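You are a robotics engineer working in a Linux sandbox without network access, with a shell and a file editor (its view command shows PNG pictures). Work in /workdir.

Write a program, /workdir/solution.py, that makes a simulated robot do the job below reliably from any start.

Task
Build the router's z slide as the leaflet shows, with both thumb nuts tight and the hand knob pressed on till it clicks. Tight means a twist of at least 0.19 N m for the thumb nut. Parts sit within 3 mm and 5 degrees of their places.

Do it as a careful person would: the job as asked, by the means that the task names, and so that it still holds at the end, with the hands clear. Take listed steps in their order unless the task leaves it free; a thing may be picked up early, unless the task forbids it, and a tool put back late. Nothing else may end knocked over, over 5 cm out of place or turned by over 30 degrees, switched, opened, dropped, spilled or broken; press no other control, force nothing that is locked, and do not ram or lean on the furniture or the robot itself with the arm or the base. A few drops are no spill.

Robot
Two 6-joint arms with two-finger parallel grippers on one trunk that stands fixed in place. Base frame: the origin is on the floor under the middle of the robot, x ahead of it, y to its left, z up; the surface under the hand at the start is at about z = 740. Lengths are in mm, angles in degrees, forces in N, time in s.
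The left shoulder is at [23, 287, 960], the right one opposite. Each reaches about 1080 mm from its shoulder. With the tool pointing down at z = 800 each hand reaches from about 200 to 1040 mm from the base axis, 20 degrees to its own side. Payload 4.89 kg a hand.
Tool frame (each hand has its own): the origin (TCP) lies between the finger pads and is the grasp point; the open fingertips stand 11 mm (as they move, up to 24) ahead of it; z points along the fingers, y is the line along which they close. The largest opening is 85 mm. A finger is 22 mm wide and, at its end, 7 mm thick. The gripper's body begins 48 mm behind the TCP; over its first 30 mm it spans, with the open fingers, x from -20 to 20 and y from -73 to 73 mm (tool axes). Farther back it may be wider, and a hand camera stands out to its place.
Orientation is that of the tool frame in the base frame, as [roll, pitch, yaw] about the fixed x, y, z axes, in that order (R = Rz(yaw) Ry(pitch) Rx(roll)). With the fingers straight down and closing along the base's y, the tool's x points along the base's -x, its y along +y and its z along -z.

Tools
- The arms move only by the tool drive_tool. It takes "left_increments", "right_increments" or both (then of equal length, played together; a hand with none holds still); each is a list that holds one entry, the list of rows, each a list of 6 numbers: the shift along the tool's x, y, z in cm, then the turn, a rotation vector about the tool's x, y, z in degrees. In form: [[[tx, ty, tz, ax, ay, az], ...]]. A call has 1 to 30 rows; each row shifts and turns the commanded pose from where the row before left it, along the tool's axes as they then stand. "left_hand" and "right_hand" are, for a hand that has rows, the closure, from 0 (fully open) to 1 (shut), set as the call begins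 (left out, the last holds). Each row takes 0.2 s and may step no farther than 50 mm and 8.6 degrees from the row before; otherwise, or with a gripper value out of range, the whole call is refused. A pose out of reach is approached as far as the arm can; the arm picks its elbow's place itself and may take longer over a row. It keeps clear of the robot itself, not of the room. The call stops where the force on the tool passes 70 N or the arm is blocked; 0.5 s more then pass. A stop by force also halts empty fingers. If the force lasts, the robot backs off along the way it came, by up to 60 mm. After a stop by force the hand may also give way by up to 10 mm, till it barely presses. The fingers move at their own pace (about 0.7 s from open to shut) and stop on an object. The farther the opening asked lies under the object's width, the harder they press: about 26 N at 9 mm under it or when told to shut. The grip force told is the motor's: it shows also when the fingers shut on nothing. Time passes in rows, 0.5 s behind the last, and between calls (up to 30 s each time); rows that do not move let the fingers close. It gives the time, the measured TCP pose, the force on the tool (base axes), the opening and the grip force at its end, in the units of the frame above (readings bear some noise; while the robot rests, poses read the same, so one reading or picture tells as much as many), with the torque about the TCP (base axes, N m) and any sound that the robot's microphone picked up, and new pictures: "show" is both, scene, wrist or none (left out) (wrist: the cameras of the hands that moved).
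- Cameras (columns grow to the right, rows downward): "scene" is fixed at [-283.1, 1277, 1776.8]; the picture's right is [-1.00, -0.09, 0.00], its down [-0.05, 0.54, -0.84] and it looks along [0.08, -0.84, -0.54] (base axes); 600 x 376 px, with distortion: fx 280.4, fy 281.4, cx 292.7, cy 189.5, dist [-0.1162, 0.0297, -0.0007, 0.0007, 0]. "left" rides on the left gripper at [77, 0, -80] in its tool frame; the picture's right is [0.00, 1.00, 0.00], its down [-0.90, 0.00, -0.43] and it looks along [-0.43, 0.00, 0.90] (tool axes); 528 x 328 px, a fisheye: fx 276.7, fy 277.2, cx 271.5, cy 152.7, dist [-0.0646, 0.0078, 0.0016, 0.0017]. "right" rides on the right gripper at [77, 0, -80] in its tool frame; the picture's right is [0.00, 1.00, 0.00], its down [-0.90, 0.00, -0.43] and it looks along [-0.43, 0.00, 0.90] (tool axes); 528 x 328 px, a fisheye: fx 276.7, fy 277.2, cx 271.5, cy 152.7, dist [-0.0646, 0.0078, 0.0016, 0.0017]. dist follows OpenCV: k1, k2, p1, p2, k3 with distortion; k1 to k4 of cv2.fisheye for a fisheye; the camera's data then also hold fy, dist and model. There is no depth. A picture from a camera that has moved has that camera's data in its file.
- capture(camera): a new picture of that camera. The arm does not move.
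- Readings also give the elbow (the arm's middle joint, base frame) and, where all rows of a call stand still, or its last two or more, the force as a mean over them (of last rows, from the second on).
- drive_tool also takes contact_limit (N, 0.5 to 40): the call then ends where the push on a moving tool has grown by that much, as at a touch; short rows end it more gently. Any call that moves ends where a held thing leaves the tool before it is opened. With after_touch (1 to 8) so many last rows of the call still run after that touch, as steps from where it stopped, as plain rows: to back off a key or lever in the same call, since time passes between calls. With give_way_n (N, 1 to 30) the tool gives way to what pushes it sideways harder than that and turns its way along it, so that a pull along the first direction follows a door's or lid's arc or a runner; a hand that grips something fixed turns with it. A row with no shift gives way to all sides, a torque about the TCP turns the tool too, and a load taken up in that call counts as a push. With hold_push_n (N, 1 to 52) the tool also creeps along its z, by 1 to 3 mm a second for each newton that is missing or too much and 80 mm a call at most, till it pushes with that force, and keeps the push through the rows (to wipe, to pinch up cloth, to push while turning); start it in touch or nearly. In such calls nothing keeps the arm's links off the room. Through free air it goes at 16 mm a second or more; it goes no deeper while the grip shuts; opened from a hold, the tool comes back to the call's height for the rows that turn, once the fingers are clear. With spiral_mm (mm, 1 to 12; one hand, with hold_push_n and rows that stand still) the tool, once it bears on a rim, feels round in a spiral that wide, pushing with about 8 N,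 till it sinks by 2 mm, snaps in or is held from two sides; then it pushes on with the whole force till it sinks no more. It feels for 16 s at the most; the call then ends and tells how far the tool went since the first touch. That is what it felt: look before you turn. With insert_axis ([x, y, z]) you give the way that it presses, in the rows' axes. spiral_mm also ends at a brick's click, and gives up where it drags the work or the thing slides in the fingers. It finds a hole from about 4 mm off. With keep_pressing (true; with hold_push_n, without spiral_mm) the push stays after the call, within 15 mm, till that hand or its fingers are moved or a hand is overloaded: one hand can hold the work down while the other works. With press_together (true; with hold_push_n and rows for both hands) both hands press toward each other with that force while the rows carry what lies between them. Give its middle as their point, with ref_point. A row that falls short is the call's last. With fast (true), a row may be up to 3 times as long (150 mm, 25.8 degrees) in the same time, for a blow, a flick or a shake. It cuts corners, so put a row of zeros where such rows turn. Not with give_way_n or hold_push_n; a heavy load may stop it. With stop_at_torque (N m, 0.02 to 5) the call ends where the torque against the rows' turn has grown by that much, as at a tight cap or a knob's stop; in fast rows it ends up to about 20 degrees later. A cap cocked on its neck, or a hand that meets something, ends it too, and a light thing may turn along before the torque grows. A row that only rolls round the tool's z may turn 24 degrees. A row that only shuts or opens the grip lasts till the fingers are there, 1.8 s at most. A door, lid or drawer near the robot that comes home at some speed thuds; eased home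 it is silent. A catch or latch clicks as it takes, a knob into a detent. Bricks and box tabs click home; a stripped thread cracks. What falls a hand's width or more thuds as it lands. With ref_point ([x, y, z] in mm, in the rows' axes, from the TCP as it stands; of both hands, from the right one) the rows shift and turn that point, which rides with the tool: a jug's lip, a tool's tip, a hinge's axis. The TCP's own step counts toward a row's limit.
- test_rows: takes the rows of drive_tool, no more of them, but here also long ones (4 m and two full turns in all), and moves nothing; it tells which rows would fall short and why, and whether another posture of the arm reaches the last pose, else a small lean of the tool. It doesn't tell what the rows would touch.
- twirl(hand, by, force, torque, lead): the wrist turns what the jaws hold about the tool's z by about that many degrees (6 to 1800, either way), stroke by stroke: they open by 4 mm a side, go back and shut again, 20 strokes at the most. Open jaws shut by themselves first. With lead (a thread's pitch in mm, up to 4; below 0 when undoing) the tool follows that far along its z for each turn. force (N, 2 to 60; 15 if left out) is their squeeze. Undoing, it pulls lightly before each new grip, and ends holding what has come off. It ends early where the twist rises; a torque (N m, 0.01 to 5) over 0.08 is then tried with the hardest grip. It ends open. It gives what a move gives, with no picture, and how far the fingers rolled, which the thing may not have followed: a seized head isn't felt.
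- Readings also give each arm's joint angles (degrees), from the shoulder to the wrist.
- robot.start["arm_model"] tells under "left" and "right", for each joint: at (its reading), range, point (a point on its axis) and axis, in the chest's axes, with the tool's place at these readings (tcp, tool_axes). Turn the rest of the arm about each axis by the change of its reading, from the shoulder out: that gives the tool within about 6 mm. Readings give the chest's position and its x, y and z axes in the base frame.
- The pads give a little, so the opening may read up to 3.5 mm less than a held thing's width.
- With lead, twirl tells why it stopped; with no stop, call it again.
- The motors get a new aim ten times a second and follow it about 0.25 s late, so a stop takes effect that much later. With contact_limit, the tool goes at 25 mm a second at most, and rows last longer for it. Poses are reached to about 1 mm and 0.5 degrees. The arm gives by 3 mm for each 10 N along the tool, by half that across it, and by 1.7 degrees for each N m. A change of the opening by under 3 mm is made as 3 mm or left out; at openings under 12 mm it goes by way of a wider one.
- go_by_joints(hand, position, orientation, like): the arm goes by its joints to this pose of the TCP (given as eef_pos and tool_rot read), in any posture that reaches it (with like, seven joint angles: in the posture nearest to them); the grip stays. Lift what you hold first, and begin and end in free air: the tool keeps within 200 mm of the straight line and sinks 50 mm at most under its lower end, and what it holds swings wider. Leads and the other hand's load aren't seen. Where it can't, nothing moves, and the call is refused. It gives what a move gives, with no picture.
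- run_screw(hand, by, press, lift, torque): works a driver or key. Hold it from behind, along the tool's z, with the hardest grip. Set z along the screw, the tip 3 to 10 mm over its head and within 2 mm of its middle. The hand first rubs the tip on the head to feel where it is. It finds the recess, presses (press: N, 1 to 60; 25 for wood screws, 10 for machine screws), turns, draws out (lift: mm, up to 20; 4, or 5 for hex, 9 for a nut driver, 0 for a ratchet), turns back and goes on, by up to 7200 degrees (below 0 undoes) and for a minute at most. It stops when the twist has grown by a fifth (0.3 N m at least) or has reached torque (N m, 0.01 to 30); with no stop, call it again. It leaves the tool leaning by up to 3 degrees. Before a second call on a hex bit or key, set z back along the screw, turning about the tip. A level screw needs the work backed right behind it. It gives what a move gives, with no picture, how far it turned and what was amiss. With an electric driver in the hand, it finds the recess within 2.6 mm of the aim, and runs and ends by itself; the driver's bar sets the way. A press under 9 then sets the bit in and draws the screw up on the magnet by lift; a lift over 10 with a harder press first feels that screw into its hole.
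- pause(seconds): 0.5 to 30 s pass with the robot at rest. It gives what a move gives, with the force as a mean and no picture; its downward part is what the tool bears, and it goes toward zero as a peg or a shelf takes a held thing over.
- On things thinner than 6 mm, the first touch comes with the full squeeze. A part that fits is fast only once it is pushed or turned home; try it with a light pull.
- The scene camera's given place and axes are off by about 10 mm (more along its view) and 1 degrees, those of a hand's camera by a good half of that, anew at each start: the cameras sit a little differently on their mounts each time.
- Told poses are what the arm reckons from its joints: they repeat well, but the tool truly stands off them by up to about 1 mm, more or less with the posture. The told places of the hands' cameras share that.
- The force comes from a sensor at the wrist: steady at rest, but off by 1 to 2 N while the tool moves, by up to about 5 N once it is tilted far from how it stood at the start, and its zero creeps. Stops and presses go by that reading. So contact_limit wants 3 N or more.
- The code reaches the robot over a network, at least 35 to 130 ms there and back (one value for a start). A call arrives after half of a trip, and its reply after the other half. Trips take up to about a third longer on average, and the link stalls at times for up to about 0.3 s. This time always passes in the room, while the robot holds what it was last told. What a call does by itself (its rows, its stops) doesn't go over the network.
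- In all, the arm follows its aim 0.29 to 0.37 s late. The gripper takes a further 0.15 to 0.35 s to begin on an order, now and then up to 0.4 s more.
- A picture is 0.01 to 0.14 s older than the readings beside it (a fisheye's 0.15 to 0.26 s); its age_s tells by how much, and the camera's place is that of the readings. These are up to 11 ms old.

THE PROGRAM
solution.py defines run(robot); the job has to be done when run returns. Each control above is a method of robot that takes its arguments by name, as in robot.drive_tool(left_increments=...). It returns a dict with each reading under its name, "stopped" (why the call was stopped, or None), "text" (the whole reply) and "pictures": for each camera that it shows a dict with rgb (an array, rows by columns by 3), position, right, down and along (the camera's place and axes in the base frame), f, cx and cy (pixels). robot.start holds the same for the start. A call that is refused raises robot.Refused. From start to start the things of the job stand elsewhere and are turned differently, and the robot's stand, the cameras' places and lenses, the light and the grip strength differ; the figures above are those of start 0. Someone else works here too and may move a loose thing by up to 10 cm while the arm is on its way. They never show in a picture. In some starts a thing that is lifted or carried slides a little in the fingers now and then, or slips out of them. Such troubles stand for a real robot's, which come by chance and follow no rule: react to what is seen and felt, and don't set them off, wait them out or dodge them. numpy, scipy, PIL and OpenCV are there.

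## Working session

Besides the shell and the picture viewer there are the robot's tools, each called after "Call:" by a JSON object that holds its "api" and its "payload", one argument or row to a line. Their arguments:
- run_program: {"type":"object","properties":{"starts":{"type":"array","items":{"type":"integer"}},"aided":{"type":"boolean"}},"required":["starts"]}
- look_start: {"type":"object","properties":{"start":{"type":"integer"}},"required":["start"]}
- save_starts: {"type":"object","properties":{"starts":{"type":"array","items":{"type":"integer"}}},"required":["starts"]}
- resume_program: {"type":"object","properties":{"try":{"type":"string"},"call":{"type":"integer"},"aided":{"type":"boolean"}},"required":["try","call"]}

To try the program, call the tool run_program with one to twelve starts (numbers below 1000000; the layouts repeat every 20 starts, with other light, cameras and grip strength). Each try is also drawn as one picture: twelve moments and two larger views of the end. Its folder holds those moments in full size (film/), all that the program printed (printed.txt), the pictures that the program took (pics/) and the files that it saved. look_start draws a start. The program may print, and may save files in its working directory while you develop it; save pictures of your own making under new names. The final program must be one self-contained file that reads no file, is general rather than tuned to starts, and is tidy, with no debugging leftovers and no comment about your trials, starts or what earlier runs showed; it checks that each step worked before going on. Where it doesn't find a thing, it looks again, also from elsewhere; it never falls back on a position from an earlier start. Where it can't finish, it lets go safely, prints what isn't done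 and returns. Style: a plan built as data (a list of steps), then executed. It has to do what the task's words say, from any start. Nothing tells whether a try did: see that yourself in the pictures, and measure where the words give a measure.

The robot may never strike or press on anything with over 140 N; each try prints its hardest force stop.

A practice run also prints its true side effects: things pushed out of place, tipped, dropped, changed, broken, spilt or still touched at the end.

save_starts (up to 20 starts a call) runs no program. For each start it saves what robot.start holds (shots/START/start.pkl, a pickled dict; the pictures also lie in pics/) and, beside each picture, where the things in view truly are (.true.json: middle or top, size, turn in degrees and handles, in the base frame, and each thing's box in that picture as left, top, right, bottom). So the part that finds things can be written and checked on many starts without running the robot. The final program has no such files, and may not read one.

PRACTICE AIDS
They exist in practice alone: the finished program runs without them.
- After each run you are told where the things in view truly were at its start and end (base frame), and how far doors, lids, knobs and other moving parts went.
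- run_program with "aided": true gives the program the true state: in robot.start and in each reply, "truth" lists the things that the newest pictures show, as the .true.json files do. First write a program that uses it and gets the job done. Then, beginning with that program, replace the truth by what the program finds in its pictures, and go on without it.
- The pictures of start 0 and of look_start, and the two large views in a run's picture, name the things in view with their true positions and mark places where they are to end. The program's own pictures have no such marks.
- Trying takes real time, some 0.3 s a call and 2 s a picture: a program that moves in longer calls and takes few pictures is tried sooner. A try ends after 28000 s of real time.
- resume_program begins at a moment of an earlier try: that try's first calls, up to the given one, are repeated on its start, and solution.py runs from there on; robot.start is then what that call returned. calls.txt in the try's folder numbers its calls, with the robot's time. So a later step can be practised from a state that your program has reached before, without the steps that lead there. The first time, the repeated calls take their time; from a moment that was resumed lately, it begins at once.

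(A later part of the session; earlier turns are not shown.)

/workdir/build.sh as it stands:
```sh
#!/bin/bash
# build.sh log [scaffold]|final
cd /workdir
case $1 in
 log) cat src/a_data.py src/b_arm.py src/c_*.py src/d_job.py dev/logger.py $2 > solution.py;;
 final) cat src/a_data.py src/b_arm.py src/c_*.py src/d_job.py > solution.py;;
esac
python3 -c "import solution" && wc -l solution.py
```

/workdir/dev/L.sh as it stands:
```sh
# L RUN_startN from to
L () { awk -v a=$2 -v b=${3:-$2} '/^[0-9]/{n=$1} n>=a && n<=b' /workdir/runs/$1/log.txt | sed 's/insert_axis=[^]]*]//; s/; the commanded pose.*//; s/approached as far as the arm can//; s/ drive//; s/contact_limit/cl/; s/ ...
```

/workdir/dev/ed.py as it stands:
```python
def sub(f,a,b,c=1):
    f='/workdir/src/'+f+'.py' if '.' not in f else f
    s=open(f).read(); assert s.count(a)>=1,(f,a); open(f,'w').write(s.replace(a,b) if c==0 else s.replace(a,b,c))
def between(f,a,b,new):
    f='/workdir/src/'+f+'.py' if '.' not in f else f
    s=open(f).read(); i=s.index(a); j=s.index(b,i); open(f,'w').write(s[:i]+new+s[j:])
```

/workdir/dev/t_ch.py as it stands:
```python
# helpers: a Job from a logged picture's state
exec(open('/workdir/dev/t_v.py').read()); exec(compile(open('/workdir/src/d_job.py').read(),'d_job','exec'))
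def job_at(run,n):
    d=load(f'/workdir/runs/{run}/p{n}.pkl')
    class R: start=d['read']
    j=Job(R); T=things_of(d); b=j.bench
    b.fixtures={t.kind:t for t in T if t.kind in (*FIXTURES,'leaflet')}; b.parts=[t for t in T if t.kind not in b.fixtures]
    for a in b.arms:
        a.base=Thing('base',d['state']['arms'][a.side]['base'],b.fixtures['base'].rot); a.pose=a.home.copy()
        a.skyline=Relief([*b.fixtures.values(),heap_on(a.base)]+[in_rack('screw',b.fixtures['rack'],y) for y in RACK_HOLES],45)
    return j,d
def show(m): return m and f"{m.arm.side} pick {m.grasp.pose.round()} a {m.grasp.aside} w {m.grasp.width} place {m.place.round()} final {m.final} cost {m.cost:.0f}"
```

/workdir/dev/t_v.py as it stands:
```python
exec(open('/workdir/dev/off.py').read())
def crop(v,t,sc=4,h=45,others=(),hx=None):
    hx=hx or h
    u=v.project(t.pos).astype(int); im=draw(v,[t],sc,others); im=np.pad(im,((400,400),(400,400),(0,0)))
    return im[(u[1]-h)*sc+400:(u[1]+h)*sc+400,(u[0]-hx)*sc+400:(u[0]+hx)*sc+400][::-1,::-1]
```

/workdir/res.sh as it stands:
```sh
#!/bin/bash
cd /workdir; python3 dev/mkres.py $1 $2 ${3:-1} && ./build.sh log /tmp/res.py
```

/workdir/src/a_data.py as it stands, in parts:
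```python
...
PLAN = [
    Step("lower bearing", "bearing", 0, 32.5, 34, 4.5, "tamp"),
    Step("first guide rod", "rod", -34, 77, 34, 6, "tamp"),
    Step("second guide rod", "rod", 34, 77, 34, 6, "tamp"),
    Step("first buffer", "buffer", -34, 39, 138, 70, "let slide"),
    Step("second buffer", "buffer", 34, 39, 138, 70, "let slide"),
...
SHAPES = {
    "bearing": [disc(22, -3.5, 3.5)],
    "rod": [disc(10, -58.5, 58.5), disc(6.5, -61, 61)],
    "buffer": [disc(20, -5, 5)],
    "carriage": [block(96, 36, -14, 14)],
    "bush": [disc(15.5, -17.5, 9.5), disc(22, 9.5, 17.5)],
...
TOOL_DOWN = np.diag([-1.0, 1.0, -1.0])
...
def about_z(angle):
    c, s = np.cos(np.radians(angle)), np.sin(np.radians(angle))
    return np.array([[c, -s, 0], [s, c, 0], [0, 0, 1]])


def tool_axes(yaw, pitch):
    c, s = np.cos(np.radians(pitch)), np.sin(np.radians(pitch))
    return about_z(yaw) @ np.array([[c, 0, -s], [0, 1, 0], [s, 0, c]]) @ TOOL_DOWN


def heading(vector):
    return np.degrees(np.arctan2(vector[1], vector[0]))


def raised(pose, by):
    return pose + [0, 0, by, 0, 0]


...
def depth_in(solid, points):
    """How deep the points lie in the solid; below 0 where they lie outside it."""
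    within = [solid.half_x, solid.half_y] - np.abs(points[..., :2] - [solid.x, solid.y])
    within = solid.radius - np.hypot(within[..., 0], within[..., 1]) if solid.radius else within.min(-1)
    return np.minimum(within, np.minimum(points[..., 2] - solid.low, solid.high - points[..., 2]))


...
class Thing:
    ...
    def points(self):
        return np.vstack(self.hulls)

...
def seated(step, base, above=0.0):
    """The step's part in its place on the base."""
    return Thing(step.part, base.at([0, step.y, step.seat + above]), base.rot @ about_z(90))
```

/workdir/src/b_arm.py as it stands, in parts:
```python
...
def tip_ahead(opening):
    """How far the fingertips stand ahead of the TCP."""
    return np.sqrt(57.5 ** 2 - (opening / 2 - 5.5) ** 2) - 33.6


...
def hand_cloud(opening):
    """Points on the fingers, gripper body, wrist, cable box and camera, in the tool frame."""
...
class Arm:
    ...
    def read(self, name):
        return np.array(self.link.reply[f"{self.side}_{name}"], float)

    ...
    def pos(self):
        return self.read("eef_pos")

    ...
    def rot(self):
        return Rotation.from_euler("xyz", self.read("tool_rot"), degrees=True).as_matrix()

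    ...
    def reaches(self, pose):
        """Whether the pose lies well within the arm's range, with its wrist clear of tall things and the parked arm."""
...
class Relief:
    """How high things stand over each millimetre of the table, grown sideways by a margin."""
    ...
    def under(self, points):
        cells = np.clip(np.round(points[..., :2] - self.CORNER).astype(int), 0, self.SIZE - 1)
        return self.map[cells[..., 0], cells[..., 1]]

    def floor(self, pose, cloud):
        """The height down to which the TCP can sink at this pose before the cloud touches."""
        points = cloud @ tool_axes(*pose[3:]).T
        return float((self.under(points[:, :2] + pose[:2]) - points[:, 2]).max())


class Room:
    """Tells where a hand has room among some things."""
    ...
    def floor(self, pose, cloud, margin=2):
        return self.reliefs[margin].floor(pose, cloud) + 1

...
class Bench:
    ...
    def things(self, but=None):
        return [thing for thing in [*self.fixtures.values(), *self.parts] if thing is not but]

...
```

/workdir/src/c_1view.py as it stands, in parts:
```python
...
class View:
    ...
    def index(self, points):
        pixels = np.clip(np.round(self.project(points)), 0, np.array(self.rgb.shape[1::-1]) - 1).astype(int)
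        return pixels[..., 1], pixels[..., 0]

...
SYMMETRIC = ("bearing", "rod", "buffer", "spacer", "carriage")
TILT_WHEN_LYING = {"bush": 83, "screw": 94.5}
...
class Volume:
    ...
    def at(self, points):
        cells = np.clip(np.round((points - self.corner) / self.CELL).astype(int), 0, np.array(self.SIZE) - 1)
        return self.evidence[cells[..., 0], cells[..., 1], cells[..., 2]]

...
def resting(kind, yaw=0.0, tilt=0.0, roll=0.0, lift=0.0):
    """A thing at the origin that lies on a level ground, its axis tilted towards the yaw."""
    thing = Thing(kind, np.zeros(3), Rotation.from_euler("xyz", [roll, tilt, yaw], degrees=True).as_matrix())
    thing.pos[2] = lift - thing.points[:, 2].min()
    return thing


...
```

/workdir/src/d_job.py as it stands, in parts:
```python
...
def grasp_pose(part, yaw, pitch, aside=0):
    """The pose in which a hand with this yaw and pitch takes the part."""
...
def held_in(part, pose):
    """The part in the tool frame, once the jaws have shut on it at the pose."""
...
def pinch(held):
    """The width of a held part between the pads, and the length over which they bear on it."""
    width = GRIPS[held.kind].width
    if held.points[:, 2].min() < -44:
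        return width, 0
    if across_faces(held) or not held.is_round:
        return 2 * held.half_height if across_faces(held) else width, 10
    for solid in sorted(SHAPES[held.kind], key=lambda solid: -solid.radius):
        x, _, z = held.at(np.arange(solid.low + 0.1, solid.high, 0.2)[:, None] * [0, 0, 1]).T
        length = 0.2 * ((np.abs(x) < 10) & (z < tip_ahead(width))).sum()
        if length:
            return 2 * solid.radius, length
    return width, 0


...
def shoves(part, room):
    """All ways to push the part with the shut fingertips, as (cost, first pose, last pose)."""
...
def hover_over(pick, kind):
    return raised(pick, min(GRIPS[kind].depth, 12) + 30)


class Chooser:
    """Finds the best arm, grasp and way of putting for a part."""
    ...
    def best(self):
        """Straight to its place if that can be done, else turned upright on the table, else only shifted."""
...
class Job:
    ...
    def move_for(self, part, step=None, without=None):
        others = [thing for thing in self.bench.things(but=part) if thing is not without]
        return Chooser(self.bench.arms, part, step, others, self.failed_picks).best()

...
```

```bash
cd /workdir; cp -r src old/src_ctx7; PYTHONPATH=dev python3 - <<'E'
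from ed import *
sub('d_job','''        x, _, z = held.at(np.arange(solid.low + 0.1, solid.high, 0.2)[:, None] * [0, 0, 1]).T
        length = 0.2 * ((np.abs(x) < 10) & (z < tip_ahead(width))).sum()
        if length:
            return 2 * solid.radius, length
''','''        axis = held.at(np.arange(solid.low + 0.1, solid.high, 0.2)[:, None] * [0, 0, 1])
        chords = np.array([0, -0.8, 0.8])[:, None, None] * solid.radius * np.cross(held.rot[:, 2], [0, 1, 0])
        x, _, z = (axis + chords).T
        covered = (np.abs(x) < 10) & (z < tip_ahead(width))
        if covered.any():
            return 2 * solid.radius, 0.2 * covered[:, 0].sum()
''')
E
cd dev; cat > /tmp/t1.py <<'E'
exec(open('/workdir/dev/t_ch.py').read())
j,d=job_at('029_start78',1010)
for kind in ('nut','bush','knob','bearing','spacer','buffer'):
  for tilt,yaw in ((180,0),(90,0),(90,90),(90,180),(90,40)):
    if tilt==180 and kind in SYMMETRIC: continue
    p=resting(kind,yaw,TILT_WHEN_LYING.get(kind,90) if tilt==90 else tilt); p.pos+= [600,-44,740]
    j.bench.parts=[q for q in j.bench.parts if q.fitted]+[p]
    st=[s for s in PLAN if s.part==kind][-1]
    j.bench.parts=[seated(s,j.bench.fixtures['base']) for s in PLAN[:PLAN.index(st)]]+[p]
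    m=j.move_for(p,st)
    print(kind,tilt,yaw,show(m), m and pinch(held_in(p,m.grasp.pose)))
E
OMP_NUM_THREADS=1 python3 /tmp/t1.py
```

```text
nut 180 0 left pick [592. -44. 767.   0.  32.] a 4 w 26.0 place [648.  14. 761.  45. -58.] final False cost 38 (26.0, np.float64(5.6000000000000005))
nut 90 0 left pick [ 611.  -44.  768. -180.   28.] a 0 w 26.0 place [634. -15. 758. -90. -62.] final False cost 23 (26.0, np.float64(10.0))
nut 90 90 right pick [600. -25. 762.  90. -60.] a 0 w 26.0 place [625.   0. 766.   0.  30.] final False cost 14 (26.0, np.float64(10.0))
nut 90 180 right pick [587. -44. 767.   0.  36.] a 0 w 26.0 place [641. -12. 760. -60. -54.] final False cost 19 (26.0, np.float64(10.0))
nut 90 40 left pick [ 609.  -36.  768. -140.   32.] a 0 w 26.0 place [634. -15. 759. -90. -58.] final False cost 21 (26.0, np.float64(10.0))
bush 180 0 right pick [609. -29. 774.  60. -60.] a 0 w 15.5 place [648.  -8. 769. 150.  30.] final False cost 18 (15.5, np.float64(17.6))
bush 90 0 left pick [ 622.  -44.  767. -180.   28.] a 0 w 22.0 place [634. -15. 781. -90. -55.] final False cost 21 (22.0, np.float64(8.0))
bush 90 90 right pick [600. -13. 764.  90. -56.] a 0 w 22.0 place [624.   0. 790.   0.  27.] final False cost 16 (22.0, np.float64(6.4))
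bush 90 180 right pick [575. -44. 767.   0.  36.] a 0 w 22.0 place [644. -10. 784. -45. -47.] final False cost 18 (22.0, np.float64(8.0))
bush 90 40 left pick [ 617.  -30.  767. -140.   28.] a 0 w 22.0 place [634. -15. 781. -90. -55.] final False cost 21 (22.0, np.float64(8.0))
knob 180 0 right pick [613. -54. 762. -38. -60.] a -4 w 38.0 place [ 643.    8.  775. -135.   30.] final False cost 28 (38.0, np.float64(8.0))
knob 90 0 left pick [ 612.  -44.  773. -180.   32.] a 0 w 38.0 place [634. -14. 762. -90. -58.] final False cost 20 (38.0, np.float64(14.0))
knob 90 90 right pick [600. -27. 767.  90. -60.] a 0 w 38.0 place [626.   0. 767.   0.  30.] final False cost 13 (38.0, np.float64(14.0))
knob 90 180 right pick [587. -44. 772.   0.  36.] a 0 w 38.0 place [641. -11. 763. -60. -54.] final False cost 17 (38.0, np.float64(14.0))
knob 90 40 left pick [ 609.  -37.  773. -140.   32.] a 0 w 38.0 place [634. -14. 762. -90. -58.] final False cost 19 (38.0, np.float64(14.0))
bearing 90 0 left pick [ 609.  -44.  767. -180.   28.] a 0 w 22.0 place [634. -16. 753. -90. -62.] final False cost 27 (22.0, np.float64(7.0))
bearing 90 90 right pick [600. -26. 764.  90. -52.] a 0 w 22.0 place [621.   0. 761.   0.  38.] final False cost 21 (22.0, np.float64(5.4))
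bearing 90 180 right pick [588. -44. 767.   0.  36.] a 0 w 22.0 place [642. -14. 755. -60. -54.] final False cost 23 (22.0, np.float64(7.0))
bearing 90 40 left pick [ 608.  -37.  767. -140.   32.] a 0 w 22.0 place [634. -16. 754. -90. -58.] final False cost 26 (22.0, np.float64(7.0))
spacer 90 0 left pick [ 611.  -44.  767. -180.   28.] a 0 w 16.0 place [634. -19. 756. -90. -62.] final False cost 25 (16.0, np.float64(8.0))
spacer 90 90 right pick [600. -33. 767. -90.  28.] a 0 w 16.0 place [644. -17. 756. -60. -62.] final False cost 23 (16.0, np.float64(8.0))
spacer 90 180 right pick [589. -44. 767.   0.  28.] a 0 w 16.0 place [644. -17. 756. -60. -62.] final False cost 22 (16.0, np.float64(8.0))
spacer 90 40 left pick [ 610.  -36.  767. -140.   32.] a 0 w 16.0 place [634. -19. 758. -90. -58.] final False cost 25 (16.0, np.float64(6.2))
buffer 90 0 left pick [ 610.  -44.  767. -180.   28.] a 0 w 20.0 place [634. -17. 755. -90. -62.] final False cost 24 (20.0, np.float64(10.0))
buffer 90 90 right pick [600. -25. 763.  90. -60.] a 4 w 20.0 place [622.   0. 764.   0.  30.] final False cost 21 (20.0, np.float64(6.4))
buffer 90 180 right pick [587. -44. 767.   0.  36.] a 0 w 20.0 place [643. -15. 758. -60. -54.] final False cost 21 (20.0, np.float64(9.0))
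buffer 90 40 left pick [ 609.  -36.  767. -140.   32.] a 0 w 20.0 place [634. -17. 757. -90. -58.] final False cost 23 (20.0, np.float64(10.0))
```

```bash
cd /workdir; source dev/L.sh; L 029_start74 905 925 | grep -v "^[0-9]* [lr] [dh]"; cd dev; cat > /tmp/t2.py <<'E'
exec(open('/workdir/dev/t_ch.py').read())
import glob,re
n=max(int(re.findall(r'p(\d+)\.pkl',f)[0]) for f in glob.glob('/workdir/runs/029_start74/p9[01]?.pkl') if int(re.findall(r'p(\d+)\.pkl',f)[0])<=915)
j,d=job_at('029_start74',n)
for p in j.bench.loose_parts: print(p.kind,p.pos.round(),p.tilt)
print(j.bench.fixtures['base'].pos, heading(j.bench.fixtures['base'].rot[:,0]))
p=[q for q in j.bench.loose_parts if q.kind=='spacer'][0]
st=PLAN[-2]
c=Chooser(j.bench.arms,p,st,j.bench.things(but=p))
print(len(c.grasps)); 
for g in sorted(c.grasps,key=lambda g:g.cost)[:10]: print(g.pose.round(),g.aside,round(g.cost),[ (a.reaches(g.pose),a.reaches(hover_over(g.pose,'spacer'))) for a in j.bench.arms])
print(show(c.best()))
print(len(list(shoves(p,c.room))))
E
OMP_NUM_THREADS=1 python3 /tmp/t2.py
```

```text
909 r PIC confirm new take
  ok CONF q 0.78 shift [ 0.7  0.5 -0. ] spacer [525.2 -46.5 745. ] T0/0 err [ 0.2 -0.5 -0. ]
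911 r cl=7 d=[-0,-0,29] t=2289.1 p=[524,-46,766] r=[-179,0,-180] f=[0,-1,2] w=27.5 g=0.0 [spacer [525,-46,745] -29/0] 
  DROP [674.  82. 924.] off 27
spacer: dropped on purpose
919 l PIC look_at over_seat new
921 l PIC look_at over_seat new
923 l PIC look_at over_seat new
  SEAT 0.00 dz None None
925 l PIC look_at look_round survey
knob [ 521. -180.  750.] 4.094554566467037e-06
spacer [525. -47. 745.] 0.0
[694.69  99.6  740.  ] -0.05729473835264087
1175
[525. -47. 767.   0.   0.] 0 7 [(np.True_, np.True_), (np.True_, np.True_)]
[525. -47. 767.  -8.   0.] 0 7 [(np.True_, np.True_), (np.True_, np.True_)]
[525. -47. 767.   8.   0.] 0 7 [(np.True_, np.True_), (np.True_, np.True_)]
[525. -47. 767. -15.   0.] 0 7 [(np.True_, np.True_), (np.True_, np.True_)]
[525. -47. 767.  15.   0.] 0 7 [(np.True_, np.True_), (np.True_, np.True_)]
[525. -47. 767. -22.   0.] 0 7 [(np.True_, np.True_), (np.True_, np.True_)]
[525. -47. 767.  22.   0.] 0 7 [(np.True_, np.True_), (np.True_, np.True_)]
[525. -47. 767. -30.   0.] 0 7 [(np.True_, np.True_), (np.True_, np.True_)]
[525. -47. 767.  30.   0.] 0 7 [(np.True_, np.True_), (np.True_, np.True_)]
[525. -47. 767. -38.   0.] 0 8 [(np.True_, np.True_), (np.True_, np.True_)]
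right pick [525. -47. 767.   0.   0.] a 0 w 16.0 place [695. 100. 909.  68.   0.] final True cost 11
960
```

```bash
cd /workdir; grep -n "NO MOVE" -B2 runs/029_start74/log.txt | head -8 | cut -c1-150; N=$(grep -B3 "NO MOVE" runs/029_start74/log.txt | grep PIC | head -1 | cut -d' ' -f1); echo $N; cd dev; sed -i "s/^n=max.*/n=$N/" /tmp/t2.py; sed -i "s/^p=\[q for.*/p=[q for q in j.bench.loose_parts if q.kind=='spacer'][0]; p.pos=np.array([665.,91,757]); p.rot=np.eye(3)/" /tmp/t2.py;  OMP_NUM_THREADS=1 python3 /tmp/t2.py
```

```text
1121-952 l PIC look_at examine new
1122-  ok EXAM 0.53 spacer [663.8  90.6 757. ] T0/0 err [-1.2 -0.4  0. ]
1123:  NO MOVE
--
1149-976 l PIC look_at examine new
1150-  ok EXAM 0.60 spacer [663.7  90.3 757. ] T0/0 err [-1.3 -0.7  0. ]
1151:  NO MOVE
--
952
knob [ 521. -180.  750.] 4.7536104815230715e-06
spacer [664.  91. 757.] 0.0
[694.69  99.6  740.  ] -0.05729473835264087
0
None
0
```

```bash
cd /workdir/dev; cat >> /tmp/t2.py <<'E'
for yaw in (0,180,90,45):
  for pitch in (0,8,16,24,32,40,-8,-16,-24,-32,-40):
    out=[]
    for aside in (0,4,-4,7,-7):
        pose=grasp_pose(p,yaw,pitch,aside)
        cloud=hand_cloud(22); pts=cloud@tool_axes(yaw,pitch).T
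        h=c.room.reliefs[1].under(pts[:,:2]+pose[:2])-pts[:,2]-pose[2]
        out.append((round(h.max()),cloud[h.argmax()].round().astype(int).tolist(),round(pinch(held_in(p,pose))[1],1)))
    if min(o[0] for o in out)<10: print(yaw,pitch,out)
E
OMP_NUM_THREADS=1 python3 /tmp/t2.py | sed 's/np.float64//g' | tail -n +7
```

```text
0 16 [(119, [-8, -11, 24], (4.0)), (120, [-6, -11, 24], (5.2)), (10, [-42, -18, -81], (2.8)), (121, [-3, -11, 24], (6.0)), (9, [-46, -18, -81], (2.0))]
0 24 [(116, [-11, -11, 24], (2.6)), (118, [-6, -11, 24], (4.4)), (-3, [11, -11, 24], (0.8)), (119, [-3, -11, 24], (5.6)), (-3, [11, -11, 24], (0.0))]
0 32 [(113, [-11, -11, 24], (1.2)), (116, [-6, -11, 24], (3.6)), (-3, [11, -11, 24], (0.0)), (118, [-3, -11, 24], (5.6)), (-3, [11, -11, 24], (0.0))]
0 40 [(111, [-11, -11, 24], (0.0)), (114, [-6, -11, 24], (3.2)), (-3, [11, -11, 24], (0.0)), (116, [-3, -11, 24], (5.8)), (-3, [11, -11, 24], 0)]
180 -32 [(113, [11, -11, 24], (1.2)), (-3, [-11, -11, 24], (0.0)), (116, [6, -11, 24], (3.6)), (-3, [-11, -11, 24], (0.0)), (118, [3, -11, 24], (5.6))]
180 -40 [(111, [11, -11, 24], (0.0)), (-3, [-11, -11, 24], (0.0)), (114, [6, -11, 24], (3.2)), (-3, [-11, -11, 24], 0), (116, [3, -11, 24], (5.8))]
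```

```bash
cd /workdir/dev; cat kin2.py | head -60; ls
```

```text
__name__='x'; exec(open('/workdir/dev/kin.py').read()); VERB=1
import os
KINDS=os.environ.get('K','rod screw bush buffer nut knob spacer bearing carriage bridge').split(); WALL=int(os.environ.get('WALL',0)); SHOW=int(os.environ.get('SHOW',0))
for n in map(int,sys.argv[1:]):
    rng=np.random.default_rng(n); line=f'{n}:'
    for kind in KINDS:
        j=make(n); b=j.bench; base=b.fixtures['base']; step=[s for s in PLAN if s.part==kind][-1]
        for a in b.arms: b.park(a)
        for s in PLAN[:PLAN.index(step)+1]:
            b.parts.remove([p for p in b.loose_parts if p.kind==s.part][0])
            if s is not step: t=seated(s,base); t.fitted=True; b.parts.append(t)
        R=Relief(b.things(),2)
        while 1:
            t=resting(kind,rng.uniform(0,360),180 if kind in('bush','nut','knob','bridge') and rng.random()<.5 else 0 if kind in('carriage','bridge') else TILT_WHEN_LYING.get(kind,90))
            if kind in('carriage','bridge') and t.tilt<90: t=resting(kind,rng.uniform(0,360),0,90)
            t.pos+=base.pos+[rng.uniform(-200,120),rng.uniform(-200,260),0]
            c=np.round(np.vstack([t.points,np.linspace(t.at([0,0,-t.half_height]),t.at([0,0,t.half_height]))])[:,:2]-Relief.CORNER).astype(int); h=R.map[c[:,0],c[:,1]]
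            if np.ptp(h)<1 and h[0]<760 and (not WALL or Relief(b.things(),6).floor(np.r_[t.pos,0,0],.6*(t.points-t.pos)@TOOL_DOWN)>t.pos[2]+h[0]-TABLE+2): t.pos[2]+=h[0]-TABLE; break
        b.parts.append(t); OUT.clear(); desc=f"{kind} {t.pos-base.pos} T{t.tilt:.0f} H{heading(t.rot[:,2]):.0f}"
        try: j.bring(step); res=sum(' MOVE' in o[:7] or 'SHIFT' in o for o in OUT); line+=f' {kind[:4]} {res}'+'p'*sum('SHOVE' in o for o in OUT)
        except Mishap as m: line+=f' FAIL({desc} {"G"+[o for o in OUT if "NO" in o][-1].split()[-1] if any("NO" in o for o in OUT) else "loop"})'; res=9
        if SHOW and res>=SHOW: print_(n,desc); print_('\n'.join(list(dict.fromkeys(OUT))[:5]))
    print_(line)
L.sh
ba.py
col.py
ds.py
e1.py
e2.py
e3.py
e4.py
e5.py
ed.py
edge0.py
g1.py
g2.py
g3.py
g4.py
kin.py
kin2.py
leafv.py
lib0.py
lib1.py
logger.py
m1r.npy
margins.py
mkres.py
mounts.pkl
off.py
pk.py
s_drop.py
s_drop2.py
s_hand.py
s_off.py
slips.py
stub.py
t1.py
t_aloft.py
t_buf.py
t_cal.py
t_ch.py
t_close.py
t_ex.py
t_fix.py
t_fx2.py
t_hand.py
t_held.py
t_held2.py
t_map.py
t_parts.py
t_surv.py
t_v.py
t_vol.py
track.py
vis0.py
```

```bash
cd /workdir/dev; cat > t_plate.py <<'E'
exec(open('/workdir/dev/t_ch.py').read())
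import sys,time
j,d=job_at(sys.argv[1],int(sys.argv[2])); b=j.bench; base=b.fixtures['base']; print(base.pos)
rng=np.random.default_rng(int(sys.argv[3]))
for kind in ('buffer','bush','bearing','nut','spacer','knob'):
  st=[s for s in PLAN if s.part==kind][-1]; line=kind+':'
  for k in range(int(sys.argv[4])):
    b.parts=[seated(s,base) for s in PLAN[:PLAN.index(st)]]
    for t in b.parts: t.fitted=True
    R=Relief(b.things(),0); solid=[Thing('base',base.pos,base.rot)]
    while 1:
        tilt=rng.choice([0,0,180,90]) if kind not in SYMMETRIC else rng.choice([0,0,90])
        t=resting(kind,rng.uniform(0,360),TILT_WHEN_LYING.get(kind,90) if tilt==90 else tilt)
        t.pos+=base.at([rng.uniform(-48,48),rng.uniform(-95,95),12])
        loc=(t.points-base.pos)@base.rot
        if depth_in(SHAPES['base'][1],loc*[1,1,0]+[0,0,20]).max()<-.2 and depth_in(SHAPES['base'][1],loc*[1,1,0]+[0,0,20]).max()>-6: break
    b.parts.append(t); m=j.move_for(t,st); res='F' if m and m.final else 'm' if m else None
    if not m:
        room=Room(b.things(but=t))
        for _,s,e in sorted(shoves(t,room),key=lambda s:s[0]):
            if any(all(a.reaches(raised(p,by)) for p in (s,e) for by in (0,40)) for a in b.arms): res='s'; break
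    line+=' '+(res or f"X{((t.pos-base.pos)@base.rot)[:2].round().astype(int).tolist()}T{t.tilt:.0f}H{heading(t.rot[:,2]):.0f}")
  print(line,flush=True)
E
time (OMP_NUM_THREADS=1 python3 t_plate.py 029_start74 952 0 14 > /tmp/o1 & OMP_NUM_THREADS=1 python3 t_plate.py 029_start78 1010 1 14 >/tmp/o2; wait); cat /tmp/o1 /tmp/o2
```

```text
[694.69  99.6  740.  ]
buffer: m m F F F F m F F F F F F m
bush: m F m m m m F m F m m s F m
bearing: s s s s X[30, -78]T0H0 s s X[30, 77]T0H0 m X[35, 6]T0H0 s s s s
nut: m m m m m m m m m m m m m m
spacer: X[-27, -79]T0H0 X[22, 83]T0H0 X[30, -32]T0H0 m m X[29, 26]T0H0 X[-30, -23]T0H0 X[-5, -84]T0H0 X[-30, 75]T0H0 s s X[33, -2]T0H0 s F
knob: F F m m m F F F F m m F F m
[794.56  -0.35 740.  ]
buffer: F F F m X[31, -64]T90H23 F F F m m F F F F
bush: F F F F F m m m F F m F m F
bearing: m s s m s m X[35, -13]T90H53 m X[35, -7]T0H0 m X[-29, 79]T0H0 X[36, -43]T0H0 X[34, -37]T0H0 m
nut: m X[37, 1]T90H-148 s m m m m X[39, 6]T0H0 X[35, -37]T0H0 X[34, -30]T0H0 m m m m
spacer: X[16, -83]T0H0 X[-28, -69]T0H0 s s X[31, 27]T0H0 s s X[32, -48]T90H-94 X[-7, 86]T0H0 m s X[31, -18]T0H0 X[33, 13]T0H0 X[15, -85]T0H0
knob: m m m F m F F X[41, 53]T180H-132 F F m F X[40, 15]T0H0 X[45, 32]T0H0
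real	2m1.059s
user	3m57.001s
sys	0m2.843s
```

```bash
cd /workdir; PYTHONPATH=dev python3 - <<'E'
from ed import *
between('d_job','''    core, hand = 0.6''','''def gap_between''','''    core, hand = 0.6 * (part.points - part.pos) @ TOOL_DOWN, hand_cloud(0)
    middle, lowest, highest = np.r_[part.pos, 0, 0], part.points[:, 2].min(), part.points[:, 2].max()
    for course in heading(part.rot[:, 2 if part.is_round else 0]) + np.arange(0, 360, 22.5):
        ahead, across = np.c_[about_z(course)[:, :2].T, np.zeros((2, 2))]
        behind = middle + ahead * ((part.points - part.pos) @ ahead[:3]).min()
        for length in range(10, 160, 10):
            if room.floor(middle + length * ahead, core, 1) > middle[2] + 2:
                break
            if length < 30 or room.floor(middle + length * ahead, core, 14) > middle[2] + 2:
                continue
            for turn, pitch, aside in product((90, -90, 0, 180), (0, 16, -16, 24, -24, 32, -32), (0, 3, -3, 6, -6, 9, -9, 12, -12)):
                yaw = (course + turn + 180) % 360 - 180
                start = np.r_[(behind - 16 * ahead + aside * across)[:2], lowest + 2, yaw, pitch]
                start[:3] -= tip_ahead(0) * tool_axes(yaw, pitch)[:, 2]
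                if room.floor(start, hand) > start[2] + 15:
                    continue
                start[2] = max(start[2], *(room.floor(start + way * ahead, hand) for way in range(0, length + 11, 5)))
                tips = start[:3] + hand @ tool_axes(yaw, pitch).T
                off_middle = np.abs((tips[tips[:, 2] < 0.8 * highest + 0.2 * lowest] - part.pos) @ across[:3]).min(initial=99)
                if off_middle < 5:
                    yield length / 10 + abs(aside) + off_middle + abs(pitch) / 5 + abs(yaw) / 60, start, start + (length + 8) * ahead
            break


''')
E
sed -n '/^def shoves/,/^def gap_between/p' src/d_job.py | tail -8; cd dev
time (OMP_NUM_THREADS=1 python3 t_plate.py 029_start74 952 0 14 > /tmp/o1 & OMP_NUM_THREADS=1 python3 t_plate.py 029_start78 1010 1 14 >/tmp/o2; wait); cat /tmp/o1 /tmp/o2
```

```text
                tips = start[:3] + hand @ tool_axes(yaw, pitch).T
                off_middle = np.abs((tips[tips[:, 2] < 0.8 * highest + 0.2 * lowest] - part.pos) @ across[:3]).min(initial=99)
                if off_middle < 5:
                    yield length / 10 + abs(aside) + off_middle + abs(pitch) / 5 + abs(yaw) / 60, start, start + (length + 8) * ahead
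            break


def gap_between(thing, other):
[694.69  99.6  740.  ]
buffer: m m F F F F m F F F F F F m
bush: m F m m m m F m F m m s F m
bearing: s s s s s s s s m s s s s s
nut: m m m m m m m m m m m m m m
spacer: s s X[30, -32]T0H0 m m X[29, 26]T0H0 s s s s s X[33, -2]T0H0 s F
knob: F F m m m F F F F m m F F m
[794.56  -0.35 740.  ]
buffer: F F F m s F F F m m F F F F
bush: F F F F F m m m F F m F m F
bearing: m s s m s m X[35, -13]T90H53 m X[35, -7]T0H0 m s X[36, -43]T0H0 X[34, -37]T0H0 m
nut: m X[37, 1]T90H-148 s m m m m X[39, 6]T0H0 X[35, -37]T0H0 X[34, -30]T0H0 m m m m
spacer: s s s s X[31, 27]T0H0 s s X[32, -48]T90H-94 s m s X[31, -18]T0H0 X[33, 13]T0H0 s
knob: m m m F m F F X[41, 53]T180H-132 F F m F X[40, 15]T0H0 X[45, 32]T0H0
real	1m58.619s
user	3m50.968s
sys	0m2.753s
```

```bash
cd /workdir; cat dev/mkres.py; cat dev/s_drop2.py; source dev/L.sh; L 029_start74 941 952 | cut -c1-130; ./res.sh 029_start74 952 1
```

```text
# mkres.py RUN CALL [steps] : writes /tmp/res.py, a scaffold that goes on from that call (as after a mishap)
import sys,glob,re,pickle,numpy as np
run,call=sys.argv[1],int(sys.argv[2]); n=int(sys.argv[3]) if len(sys.argv)>3 else 99
F=sorted((int(re.findall(r'p(\d+)\.pkl',f)[0]),f) for f in glob.glob(f'/workdir/runs/{run}/p*.pkl'))
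M={}; st=None
for k,f in [x for x in F if x[0]>call][:1]+[x for x in F if x[0]<=call][::-1]:
    d=pickle.load(open(f,'rb')); s=d['state']; st=st or s
    M.setdefault(d['side'],(s['mount'].tolist(),s['base'][0].tolist(),s['base'][1].tolist()))
    if len(M)==2: break
T=[(k,p.tolist(),r.tolist(),f) for k,p,r,f in st['things']]
open('/tmp/res.py','w').write(f'''

def _main(job):
    b = job.bench
    for a in b.arms:
        m, p, r = {M!r}[a.side]; a.mount = np.array(m); a.base = Thing('base', np.array(p), np.array(r))
    T = [Thing(k, np.array(p), np.array(r), f) for k, p, r, f in {T!r}]
    b.fixtures = {{t.kind: t for t in T if t.kind in (*FIXTURES, 'leaflet')}}; b.parts = [t for t in T if t.kind not in b.fixtures]
    for a in b.arms: a.skyline = Relief([*b.fixtures.values(), heap_on(a.base)] + [in_rack('screw', b.fixtures['rack'], y) for y in RACK_HOLES], 45)
    i = [s.name for s in PLAN].index({st['step'][0]!r}); first = [1]; old = Job.bring
    def bring(s, step):
        if first: first.pop(); raise Mishap('resumed')
        return old(s, step)
    Job.bring = bring
    try:
        for step in PLAN[i:i + {n}]: job.do(step)
        print('The z slide is built.')
    except Mishap as m: print('Stopped', m)
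''')
print(st['step'][0])


def _main(job):
    """Practice only: lets go of parts on purpose near the end of the carry, to try the recovery."""
    rng = np.random.default_rng(int(job.robot.start['left_eef_pos'][0] * 10) + _SEED); done = set(); old = Bench.travel
    def travel(s, arm, goal, opening=None):
        step = globals().get('_step')
        if arm.held and step and step[0] not in done and step[1] in _KINDS and sys._getframe(1).f_code.co_name == 'put_in':
            done.add(step[0])
            if rng.random() < _P:
                if not s.other(arm).held: s.park(s.other(arm))
                path = s.way(arm, goal); far = np.linalg.norm((path - goal)[:, :2], axis=1); want = rng.uniform(0, 1) ** 1.7 * _FAR
                k = max(int(np.argmax(far <= want + 1e-6)), 1)
                share = np.clip((far[k - 1] - want) / max(far[k - 1] - far[k], 1e-6), 0, 1)
                arm.rise(max(path[0, 2] - arm.pose[2], 0.1)); arm.move(*path[1:k], path[k - 1] + share * (path[k] - path[k - 1]))
                arm.set_opening(arm.opening + 12); print('  DROP', arm.held.carried_by(arm.pos, arm.rot).pos.round(), f'off {want:.0f}')
                raise Mishap('dropped on purpose')
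        return old(s, arm, goal, opening)
    import sys
    Bench.travel = travel
    Job.run(job)
941 r d=[0,-0,-7] t=2344.8 p=[773,70,949] r=[-179,-3,-160] f=[0,-2,1] w=85.1 g=0.0 
942 r hand=0.0 d=[151,54,21] t=2347.3 p=[616,124,952] r=[-180,-15,155] f=[1,-3,1] w=85.1 g=0.0 
943 r d=[-4,0,14] t=2348.5 p=[616,125,937] r=[-180,-15,154] f=[1,-2,1] w=85.1 g=0.1 
944 r PIC look_at look_round survey
  ok SURVEY 15 parts: knob[521,-180,750]T0 spacer[664,91,757]T0 doubt 
945 r d=[55,-611,-52] t=2355.7 p=[422,-462,992] r=[179,-0,179] f=[0,-1,1] w=85.1 g=0.0 
946 r d=[2,-7,-27] t=2356.8 p=[420,-470,1019] r=[179,-0,179] f=[-0,-2,1] w=85.1 g=0.0 
947 l hand=0.0 d=[-16,-457,75] t=2362.3 p=[626,45,943] r=[-180,2,-129] f=[-1,-1,-0] w=84.8 g=0.2 [nut [695,38,887] -39/0] 
948 l PIC look_at examine new
949 l hand=0.0 d=[-57,18,-15] t=2365.4 p=[673,91,952] r=[-179,-17,179] f=[-1,-0,-1] w=84.8 g=0.1 [bearing [695,100,878] -12/0] 
950 l PIC look_at examine new
951 l hand=0.0 d=[54,23,16] t=2368.6 p=[627,136,943] r=[-179,2,129] f=[-0,-1,-0] w=84.8 g=0.0 
952 l PIC look_at examine new
  ok EXAM 0.53 spacer [663.8  90.6 757. ] T0/0 err [-1.2 -0.4  0. ]
  NO MOVE
  SHOVE spacer calls 0
spacer
2065 solution.py
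```

Call:
{"api": "resume_program", "payload": {
  "try": "029_start74",
  "call": 952,
  "aided": true
}}

```text
start 74: the program ran to its end; ended at 2770 s after 191 calls; force stops 0; side effects: none; picture: runs/030_start74/film.png
truly, at the start (base frame, mm): ball bearing middle [701.0, -99.0, 752.0], turned -82.0 degrees; guide rod middle [745.0, 370.0, 809.0], turned -90.0 degrees; rubber buffer middle [594.0, 22.0, 745.0], turned 81.0 degrees; flanged bush middle [855.0, -63.0, 757.0], turned 49.0 degrees; ball bearing middle [704.0, -57.0, 752.0], turned -84.0 degrees; guide rod middle [745.0, 260.0, 809.0], turned -90.0 degrees; rubber buffer middle [775.0, -2.0, 745.0], turned 92.0 degrees; flanged bush middle [589.0, -26.0, 757.0], turned -17.0 degrees; carriage middle [509.0, 252.0, 754.0], turned -120.0 degrees; lead screw middle [745.0, 315.0, 816.0], turned -90.0 degrees; top bridge middle [638.0, 273.0, 747.0], turned 96.0 degrees; spacer middle [525.0, -46.0, 745.0], turned -29.0 degrees; thumb nut middle [588.0, -234.0, 748.0], turned 116.0 degrees; thumb nut middle [492.0, 167.0, 748.0], turned 103.0 degrees; hand knob middle [521.0, -179.0, 750.0], turned -44.0 degrees; slide leaflet middle [952.0, 215.0, 873.0], turned -77.0 degrees
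truly, at the end (base frame, mm): ball bearing middle [695.0, 100.0, 878.0], turned -12.0 degrees; guide rod middle [695.0, 134.0, 817.0], turned -157.0 degrees; flanged bush middle [695.0, 134.0, 803.0], turned 131.0 degrees; guide rod middle [695.0, 66.0, 817.0], turned -158.0 degrees; flanged bush middle [695.0, 66.0, 803.0], turned 59.0 degrees; carriage middle [695.0, 99.0, 798.0], turned -90.0 degrees; lead screw middle [695.0, 100.0, 837.0], turned -92.0 degrees; top bridge middle [695.0, 100.0, 873.0], turned 90.0 degrees; spacer middle [695.0, 100.0, 887.0], turned 15.0 degrees; thumb nut middle [695.0, 162.0, 887.0], turned 93.0 degrees; thumb nut middle [695.0, 38.0, 887.0], turned -39.0 degrees; hand knob middle [521.0, -179.0, 750.0], turned -44.0 degrees; slide leaflet middle [952.0, 215.0, 873.0], turned -77.0 degrees; motor terminal middle [670.0, -649.0, 761.0], turned -90.0 degrees; motor terminal middle [670.0, -695.0, 761.0], turned -90.0 degrees; processor module middle [725.0, -665.0, 758.0], turned -90.0 degrees
truly, parts that move: flat box lid flap turns from 90 (shut) to 0 (open) degrees: 0 at the start, 0 to 0 on the way, 0 at the end; flat box right lid wing turns from 90 (shut) to 0 (open) degrees: 0 at the start, 0 to 0 on the way, 0 at the end; flat box left lid wing turns from 90 (shut) to 0 (open) degrees: 0 at the start, 0 to 0 on the way, 0 at the end
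```

```bash
cd /workdir; grep -v PIC runs/030_start74/log.txt | grep -v "hand=0.0 " | sed 's/ drive//; s/ n=[0-9]* ->//; s/\.[0-9]\([],]\)/\1/g' | grep -A22 "NO MOVE" | cut -c1-170 | head -60; grep -v "^[0-9]" runs/030_start74/log.txt | cut -c1-150
```

```text
  NO MOVE
32 l hand=1.0 d=[-46,-53,22] t=2435.9 p=[648,65,930] r=[-180,23,-173] f=[-0,-1,-0] w=0.0 g=21.0 [nut [695,38,887] -39/0] 
33 l d=[45,-0,101] t=2438.7 p=[647,64,819] r=[179,23,-173] f=[0,-2,0] w=0.0 g=21.1 [bush [695,66,803] 59/0] 
34 l contact_limit=6.0 d=[16,0,36] t=2441.6 p=[648,64,779] r=[-180,23,-173] f=[0,-1,0] w=0.0 g=21.0 [spacer [665,91,757] -30/0] 
35 l contact_limit=8 d=[-0,98,0] t=2446.4 p=[638,162,779] r=[-179,23,-173] f=[0,-1,0] w=0.0 g=21.2 [spacer [665,160,757] -14/0] 
36 l d=[-16,0,-36] t=2447.8 p=[637,162,818] r=[-179,23,-173] f=[0,-1,-1] w=0.0 g=21.7 [spacer [665,160,757] -14/0] 
  SHOVE spacer calls 5
37 l d=[-45,0,-101] t=2450.3 p=[637,162,930] r=[-179,23,-173] f=[0,-1,-1] w=0.0 g=20.9 [nut [695,162,887] 93/0] 
46 l d=[255,357,-42] t=2467.2 p=[420,469,1019] r=[180,0,179] f=[-0,-0,-1] w=85.1 g=0.1 
  ok SURVEY 15 parts: knob[521,-180,750]T0 spacer[665,159,757]T0 doubt 
55 r d=[49,-550,-80] t=2485.9 p=[419,-469,1019] r=[-180,0,179] f=[0,-2,1] w=85.1 g=0.0 
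61 l d=[8,-0,67] t=2499.5 p=[648,180,862] r=[-179,7,130] f=[0,-0,-0] w=85.1 g=0.0 [rod [695,134,817] -157/0] 
  ok EXAM 0.65 spacer [664.5 159.5 757. ] T0/0 err [-0.5 -0.5  0. ]
  NO MOVE
63 l hand=1.0 d=[-31,-40,-35] t=2504.1 p=[648,134,903] r=[-180,24,-173] f=[1,-1,0] w=0.0 g=21.1 [nut [695,162,887] 93/0] 
64 l d=[34,-0,77] t=2506.5 p=[648,134,819] r=[-180,23,-173] f=[0,-1,-0] w=0.0 g=20.9 [bush [695,134,803] 131/0] 
65 l contact_limit=6.0 d=[16,-0,36] t=2509.3 p=[648,134,778] r=[-180,23,-173] f=[0,-1,0] w=0.0 g=20.9 [spacer [665,160,757] -14/0] 
66 l contact_limit=8 d=[0,38,-0] t=2511.8 p=[644,171,779] r=[180,24,-173] f=[0,-2,2] w=0.0 g=20.9 [spacer [667,181,757] -15/0] 
67 l d=[-16,0,-36] t=2513.2 p=[644,172,819] r=[180,23,-173] f=[0,-1,0] w=0.0 g=21.2 [spacer [667,181,757] -15/0] 
  SHOVE spacer calls 5
68 l d=[-45,0,-101] t=2515.8 p=[644,171,930] r=[-180,24,-173] f=[0,-1,-0] w=0.0 g=21.0 [nut [695,162,887] 93/0] 
77 l d=[183,335,-55] t=2531.5 p=[419,470,1019] r=[-179,0,-180] f=[0,-0,-1] w=85.1 g=0.1 
  ok SURVEY 15 parts: knob[521,-180,750]T0 spacer[667,180,757]T0 doubt 
87 r d=[-0,0,32] t=2551.6 p=[698,48,898] r=[-180,-0,-80] f=[-0,-1,2] w=85.1 g=0.0 [nut [695,38,887] -39/0] 
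90 r d=[2,0,12] t=2557.2 p=[635,54,892] r=[179,9,-159] f=[-0,-1,1] w=85.1 g=0.1 [nut [695,38,887] -39/0] 
92 r d=[-1,0,-11] t=2558.4 p=[635,54,904] r=[179,9,-159] f=[-0,-2,1] w=85.1 g=0.1 [nut [695,38,887] -39/0] 
95 r d=[15,-0,-20] t=2564.0 p=[765,30,930] r=[179,-37,130] f=[0,-3,0] w=85.1 g=0.2 [nut [695,38,887] -39/0] 
96 r d=[93,-582,-86] t=2570.4 p=[419,-469,1020] r=[-179,0,-179] f=[-0,-2,1] w=85.1 g=0.2 
98 l d=[-0,0,31] t=2576.9 p=[698,150,897] r=[-179,-0,79] f=[-0,-0,-0] w=85.1 g=0.0 [nut [695,162,887] 93/0] 
101 l d=[1,-0,12] t=2582.6 p=[634,143,892] r=[179,9,160] f=[0,-0,-0] w=85.1 g=0.1 [nut [695,162,887] 93/0] 
103 l d=[-3,0,-20] t=2583.9 p=[634,143,912] r=[179,9,160] f=[0,-0,-1] w=85.1 g=0.0 [nut [695,162,887] 93/0] 
  ok SURVEY 15 parts: knob[521,-180,750]T0 spacer[667,180,757]T0 doubt 
106 l d=[7,0,-14] t=2597.0 p=[765,119,929] r=[179,-27,179] f=[-1,0,-1] w=85.1 g=0.0 [bearing [695,100,878] -12/0] 
112 l d=[2,-0,65] t=2608.6 p=[655,193,863] r=[180,2,130] f=[-0,-0,-0] w=85.1 g=0.0 [nut [695,162,887] 93/0] 
  ok EXAM 0.65 spacer [666.5 180.3 757] T0/0 err [-0.5 -0.7  0]
  NO MOVE
114 l hand=1.0 d=[-10,-29,1] t=2612.8 p=[646,163,863] r=[-179,23,158] f=[0,-0,0] w=0.0 g=20.7 [rod [695,134,817] -157/0] 
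115 l d=[18,-0,41] t=2614.4 p=[645,163,818] r=[-179,23,158] f=[0,-1,0] w=0.0 g=20.7 [spacer [667,181,757] -15/0] 
116 l contact_limit=6.0 d=[16,-0,36] t=2617.2 p=[645,162,778] r=[-179,23,158] f=[0,-0,-0] w=0.0 g=21.0 [spacer [667,181,757] -15/0] 
117 l contact_limit=8 d=[0,38,-0] t=2619.7 p=[660,197,778] r=[-179,23,158] f=[0,-1,-0] w=0.0 g=21.2 [spacer [673,223,745] 15/180] 
118 l d=[-16,0,-36] t=2621.1 p=[660,198,818] r=[-179,23,158] f=[0,-1,-0] w=0.0 g=20.9 [spacer [673,223,745] 15/180] 
  SHOVE spacer calls 5
119 l d=[-45,0,-101] t=2623.6 p=[660,198,929] r=[-179,23,158] f=[0,-0,-0] w=0.0 g=21.3 [nut [695,162,887] 93/0] 
128 l d=[37,399,-81] t=2640.5 p=[419,470,1018] r=[-179,0,-179] f=[-0,-0,-0] w=85.1 g=0.0 
  ok SURVEY 15 parts: knob[520,-180,750]T0 spacer[673,223,745]T0 doubt 
138 r d=[-0,-0,9] t=2659.2 p=[706,40,921] r=[-179,-0,-67] f=[-0,-1,2] w=85.1 g=0.1 [nut [695,38,887] -39/0] 
141 r d=[8,0,31] t=2664.9 p=[630,40,888] r=[179,14,-147] f=[-1,-1,1] w=85.1 g=0.1 [nut [695,38,887] -39/0] 
143 r d=[-7,0,-29] t=2666.5 p=[630,41,918] r=[-179,14,-147] f=[-0,-1,1] w=85.1 g=0.1 [nut [695,38,887] -39/0] 
145 r d=[-0,-0,0] t=2670.4 p=[731,79,918] r=[-180,-14,177] f=[0,-2,2] w=85.1 g=0.0 [bearing [695,100,878] -12/0] 
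147 r d=[2,-0,-10] t=2671.6 p=[731,79,929] r=[-180,-14,177] f=[0,-2,1] w=85.1 g=0.1 [bearing [695,100,878] -12/0] 
148 r d=[292,-549,-21] t=2678.0 p=[423,-462,991] r=[-179,0,-180] f=[-0,-1,1] w=85.1 g=0.2 
149 r d=[4,-6,-30] t=2679.0 p=[418,-468,1021] r=[-179,0,-180] f=[-0,-1,1] w=85.1 g=0.1 
151 l d=[-0,0,31] t=2685.5 p=[693,151,897] r=[179,-0,92] f=[-0,-1,-0] w=85.1 g=0.2 [nut [695,162,887] 93/0] 
154 l d=[0,-0,5] t=2690.9 p=[632,135,892] r=[-179,9,172] f=[0,-0,-0] w=85.1 g=0.0 [nut [695,162,887] 93/0] 
156 l d=[-2,-0,-11] t=2692.1 p=[631,135,904] r=[-179,9,172] f=[0,-0,-0] w=85.1 g=0.1 [nut [695,162,887] 93/0] 
  ok SURVEY 15 parts: knob[521,-180,750]T0 spacer[672,223,745]T0 doubt 
160 l d=[-23,-0,97] t=2709.3 p=[687,241,803] r=[-180,-13,-130] f=[-0,-0,-0] w=85.1 g=0.0 [spacer [673,223,745] 15/180] 
163 l d=[-2,-0,5] t=2712.3 p=[702,240,798] r=[-179,-25,-150] f=[-1,0,-1] w=85.1 g=0.0 [spacer [673,223,745] 15/180] 
STEP spacer
spacer: resumed
  SEAT 0.00 dz None None
  ok SURVEY 15 parts: knob[521,-179,750]T0 spacer[664,91,757]T0 doubt 
  ok EXAM 0.62 spacer [663.9  90.6 757. ] T0/0 err [-1.1 -0.4  0. ]
  NO MOVE
  SHOVE spacer calls 5
  ok SURVEY 15 parts: knob[521,-180,750]T0 spacer[665,159,757]T0 doubt 
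  ok EXAM 0.65 spacer [664.5 159.5 757. ] T0/0 err [-0.5 -0.5  0. ]
  NO MOVE
  SHOVE spacer calls 5
  ok SURVEY 15 parts: knob[521,-180,750]T0 spacer[667,180,757]T0 doubt 
  ok SURVEY 15 parts: knob[521,-180,750]T0 spacer[667,180,757]T0 doubt 
  ok EXAM 0.65 spacer [666.5 180.3 757.1] T0/0 err [-0.5 -0.7  0.1]
  NO MOVE
  SHOVE spacer calls 5
  ok SURVEY 15 parts: knob[520,-180,750]T0 spacer[673,223,745]T0 doubt 
  ok SURVEY 15 parts: knob[521,-180,750]T0 spacer[672,223,745]T0 doubt 
  ok EXAM 0.67 spacer [672.7 222.2 745. ] T0/180 err [-0.3 -0.8  0. ]
  ok MOVE left pick [672 225 768 -75   8] a 0 w 16.0 place [693 102 910 -75   8] cost 14
  ok CONF q 0.70 shift [ 0.2  0.4 -0. ] spacer [672.9 222.6 745. ] T0/180 err [-0.1 -0.4  0. ]
  ok HELD [-0.4 -0.2 -0.2] m 0.48 spacer [694.1  99.1 923.8] T1/180 err [ 0.1 -0.9 -0.2]
  ok WORK True calls 1 left -9.4
  ok PRESS spacer -1.5
  ok SEAT 0.56 dz -0.5 spacer [694.1  99.2 886.5] T0/180 err [-0.9 -0.8 -0.5]
The z slide is built.
```

```bash
cd /workdir; ./res.sh 029_start78 1010 1
```

```text
second thumb nut
2065 solution.py
```

Call:
{"api": "resume_program", "payload": {
  "try": "029_start78",
  "call": 1010,
  "aided": true
}}

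```text
start 78: the program ran to its end; ended at 3018 s after 124 calls; force stops 0; side effects: none; picture: runs/031_start78/film.png
truly, at the start (base frame, mm): ball bearing middle [782.0, -187.0, 752.0], turned -89.0 degrees; guide rod middle [845.0, 270.0, 809.0], turned -90.0 degrees; rubber buffer middle [737.0, -144.0, 745.0], turned 96.0 degrees; flanged bush middle [692.0, -145.0, 757.0], turned -37.0 degrees; ball bearing middle [830.0, -179.0, 752.0], turned -86.0 degrees; guide rod middle [845.0, 160.0, 809.0], turned -90.0 degrees; rubber buffer middle [648.0, -71.0, 745.0], turned -81.0 degrees; flanged bush middle [913.0, -171.0, 757.0], turned 79.0 degrees; carriage middle [641.0, 217.0, 754.0], turned -94.0 degrees; lead screw middle [845.0, 215.0, 816.0], turned -90.0 degrees; top bridge middle [742.0, 142.0, 747.0], turned 66.0 degrees; spacer middle [1010.0, -296.0, 745.0], turned 76.0 degrees; thumb nut middle [723.0, -326.0, 748.0], turned -86.0 degrees; thumb nut middle [902.0, -249.0, 748.0], turned -6.0 degrees; hand knob middle [687.0, -257.0, 750.0], turned -72.0 degrees
truly, at the end (base frame, mm): guide rod middle [795.0, 34.0, 817.0], turned -12.0 degrees; flanged bush middle [795.0, -34.0, 803.0], turned 38.0 degrees; ball bearing middle [795.0, 0.0, 878.0], turned 125.0 degrees; guide rod middle [795.0, -34.0, 817.0], turned -155.0 degrees; flanged bush middle [795.0, 34.0, 803.0], turned 101.0 degrees; carriage middle [795.0, 0.0, 798.0], turned -89.0 degrees; lead screw middle [795.0, 0.0, 837.0], turned -121.0 degrees; top bridge middle [796.0, 0.0, 873.0], turned 90.0 degrees; spacer middle [1010.0, -296.0, 745.0], turned 76.0 degrees; thumb nut middle [795.0, 62.0, 887.0], turned -42.0 degrees; thumb nut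 middle [795.0, -62.0, 887.0], turned 28.0 degrees; hand knob middle [687.0, -257.0, 750.0], turned -72.0 degrees; slide leaflet middle [1074.0, 111.0, 873.0], turned -75.0 degrees
truly, parts that move: flat box right lid wing turns from 90 (shut) to 0 (open) degrees: 0 at the start, 0 to 0 on the way, 0 at the end; flat box lid flap turns from 90 (shut) to 0 (open) degrees: 0 at the start, 0 to 0 on the way, 0 at the end
```

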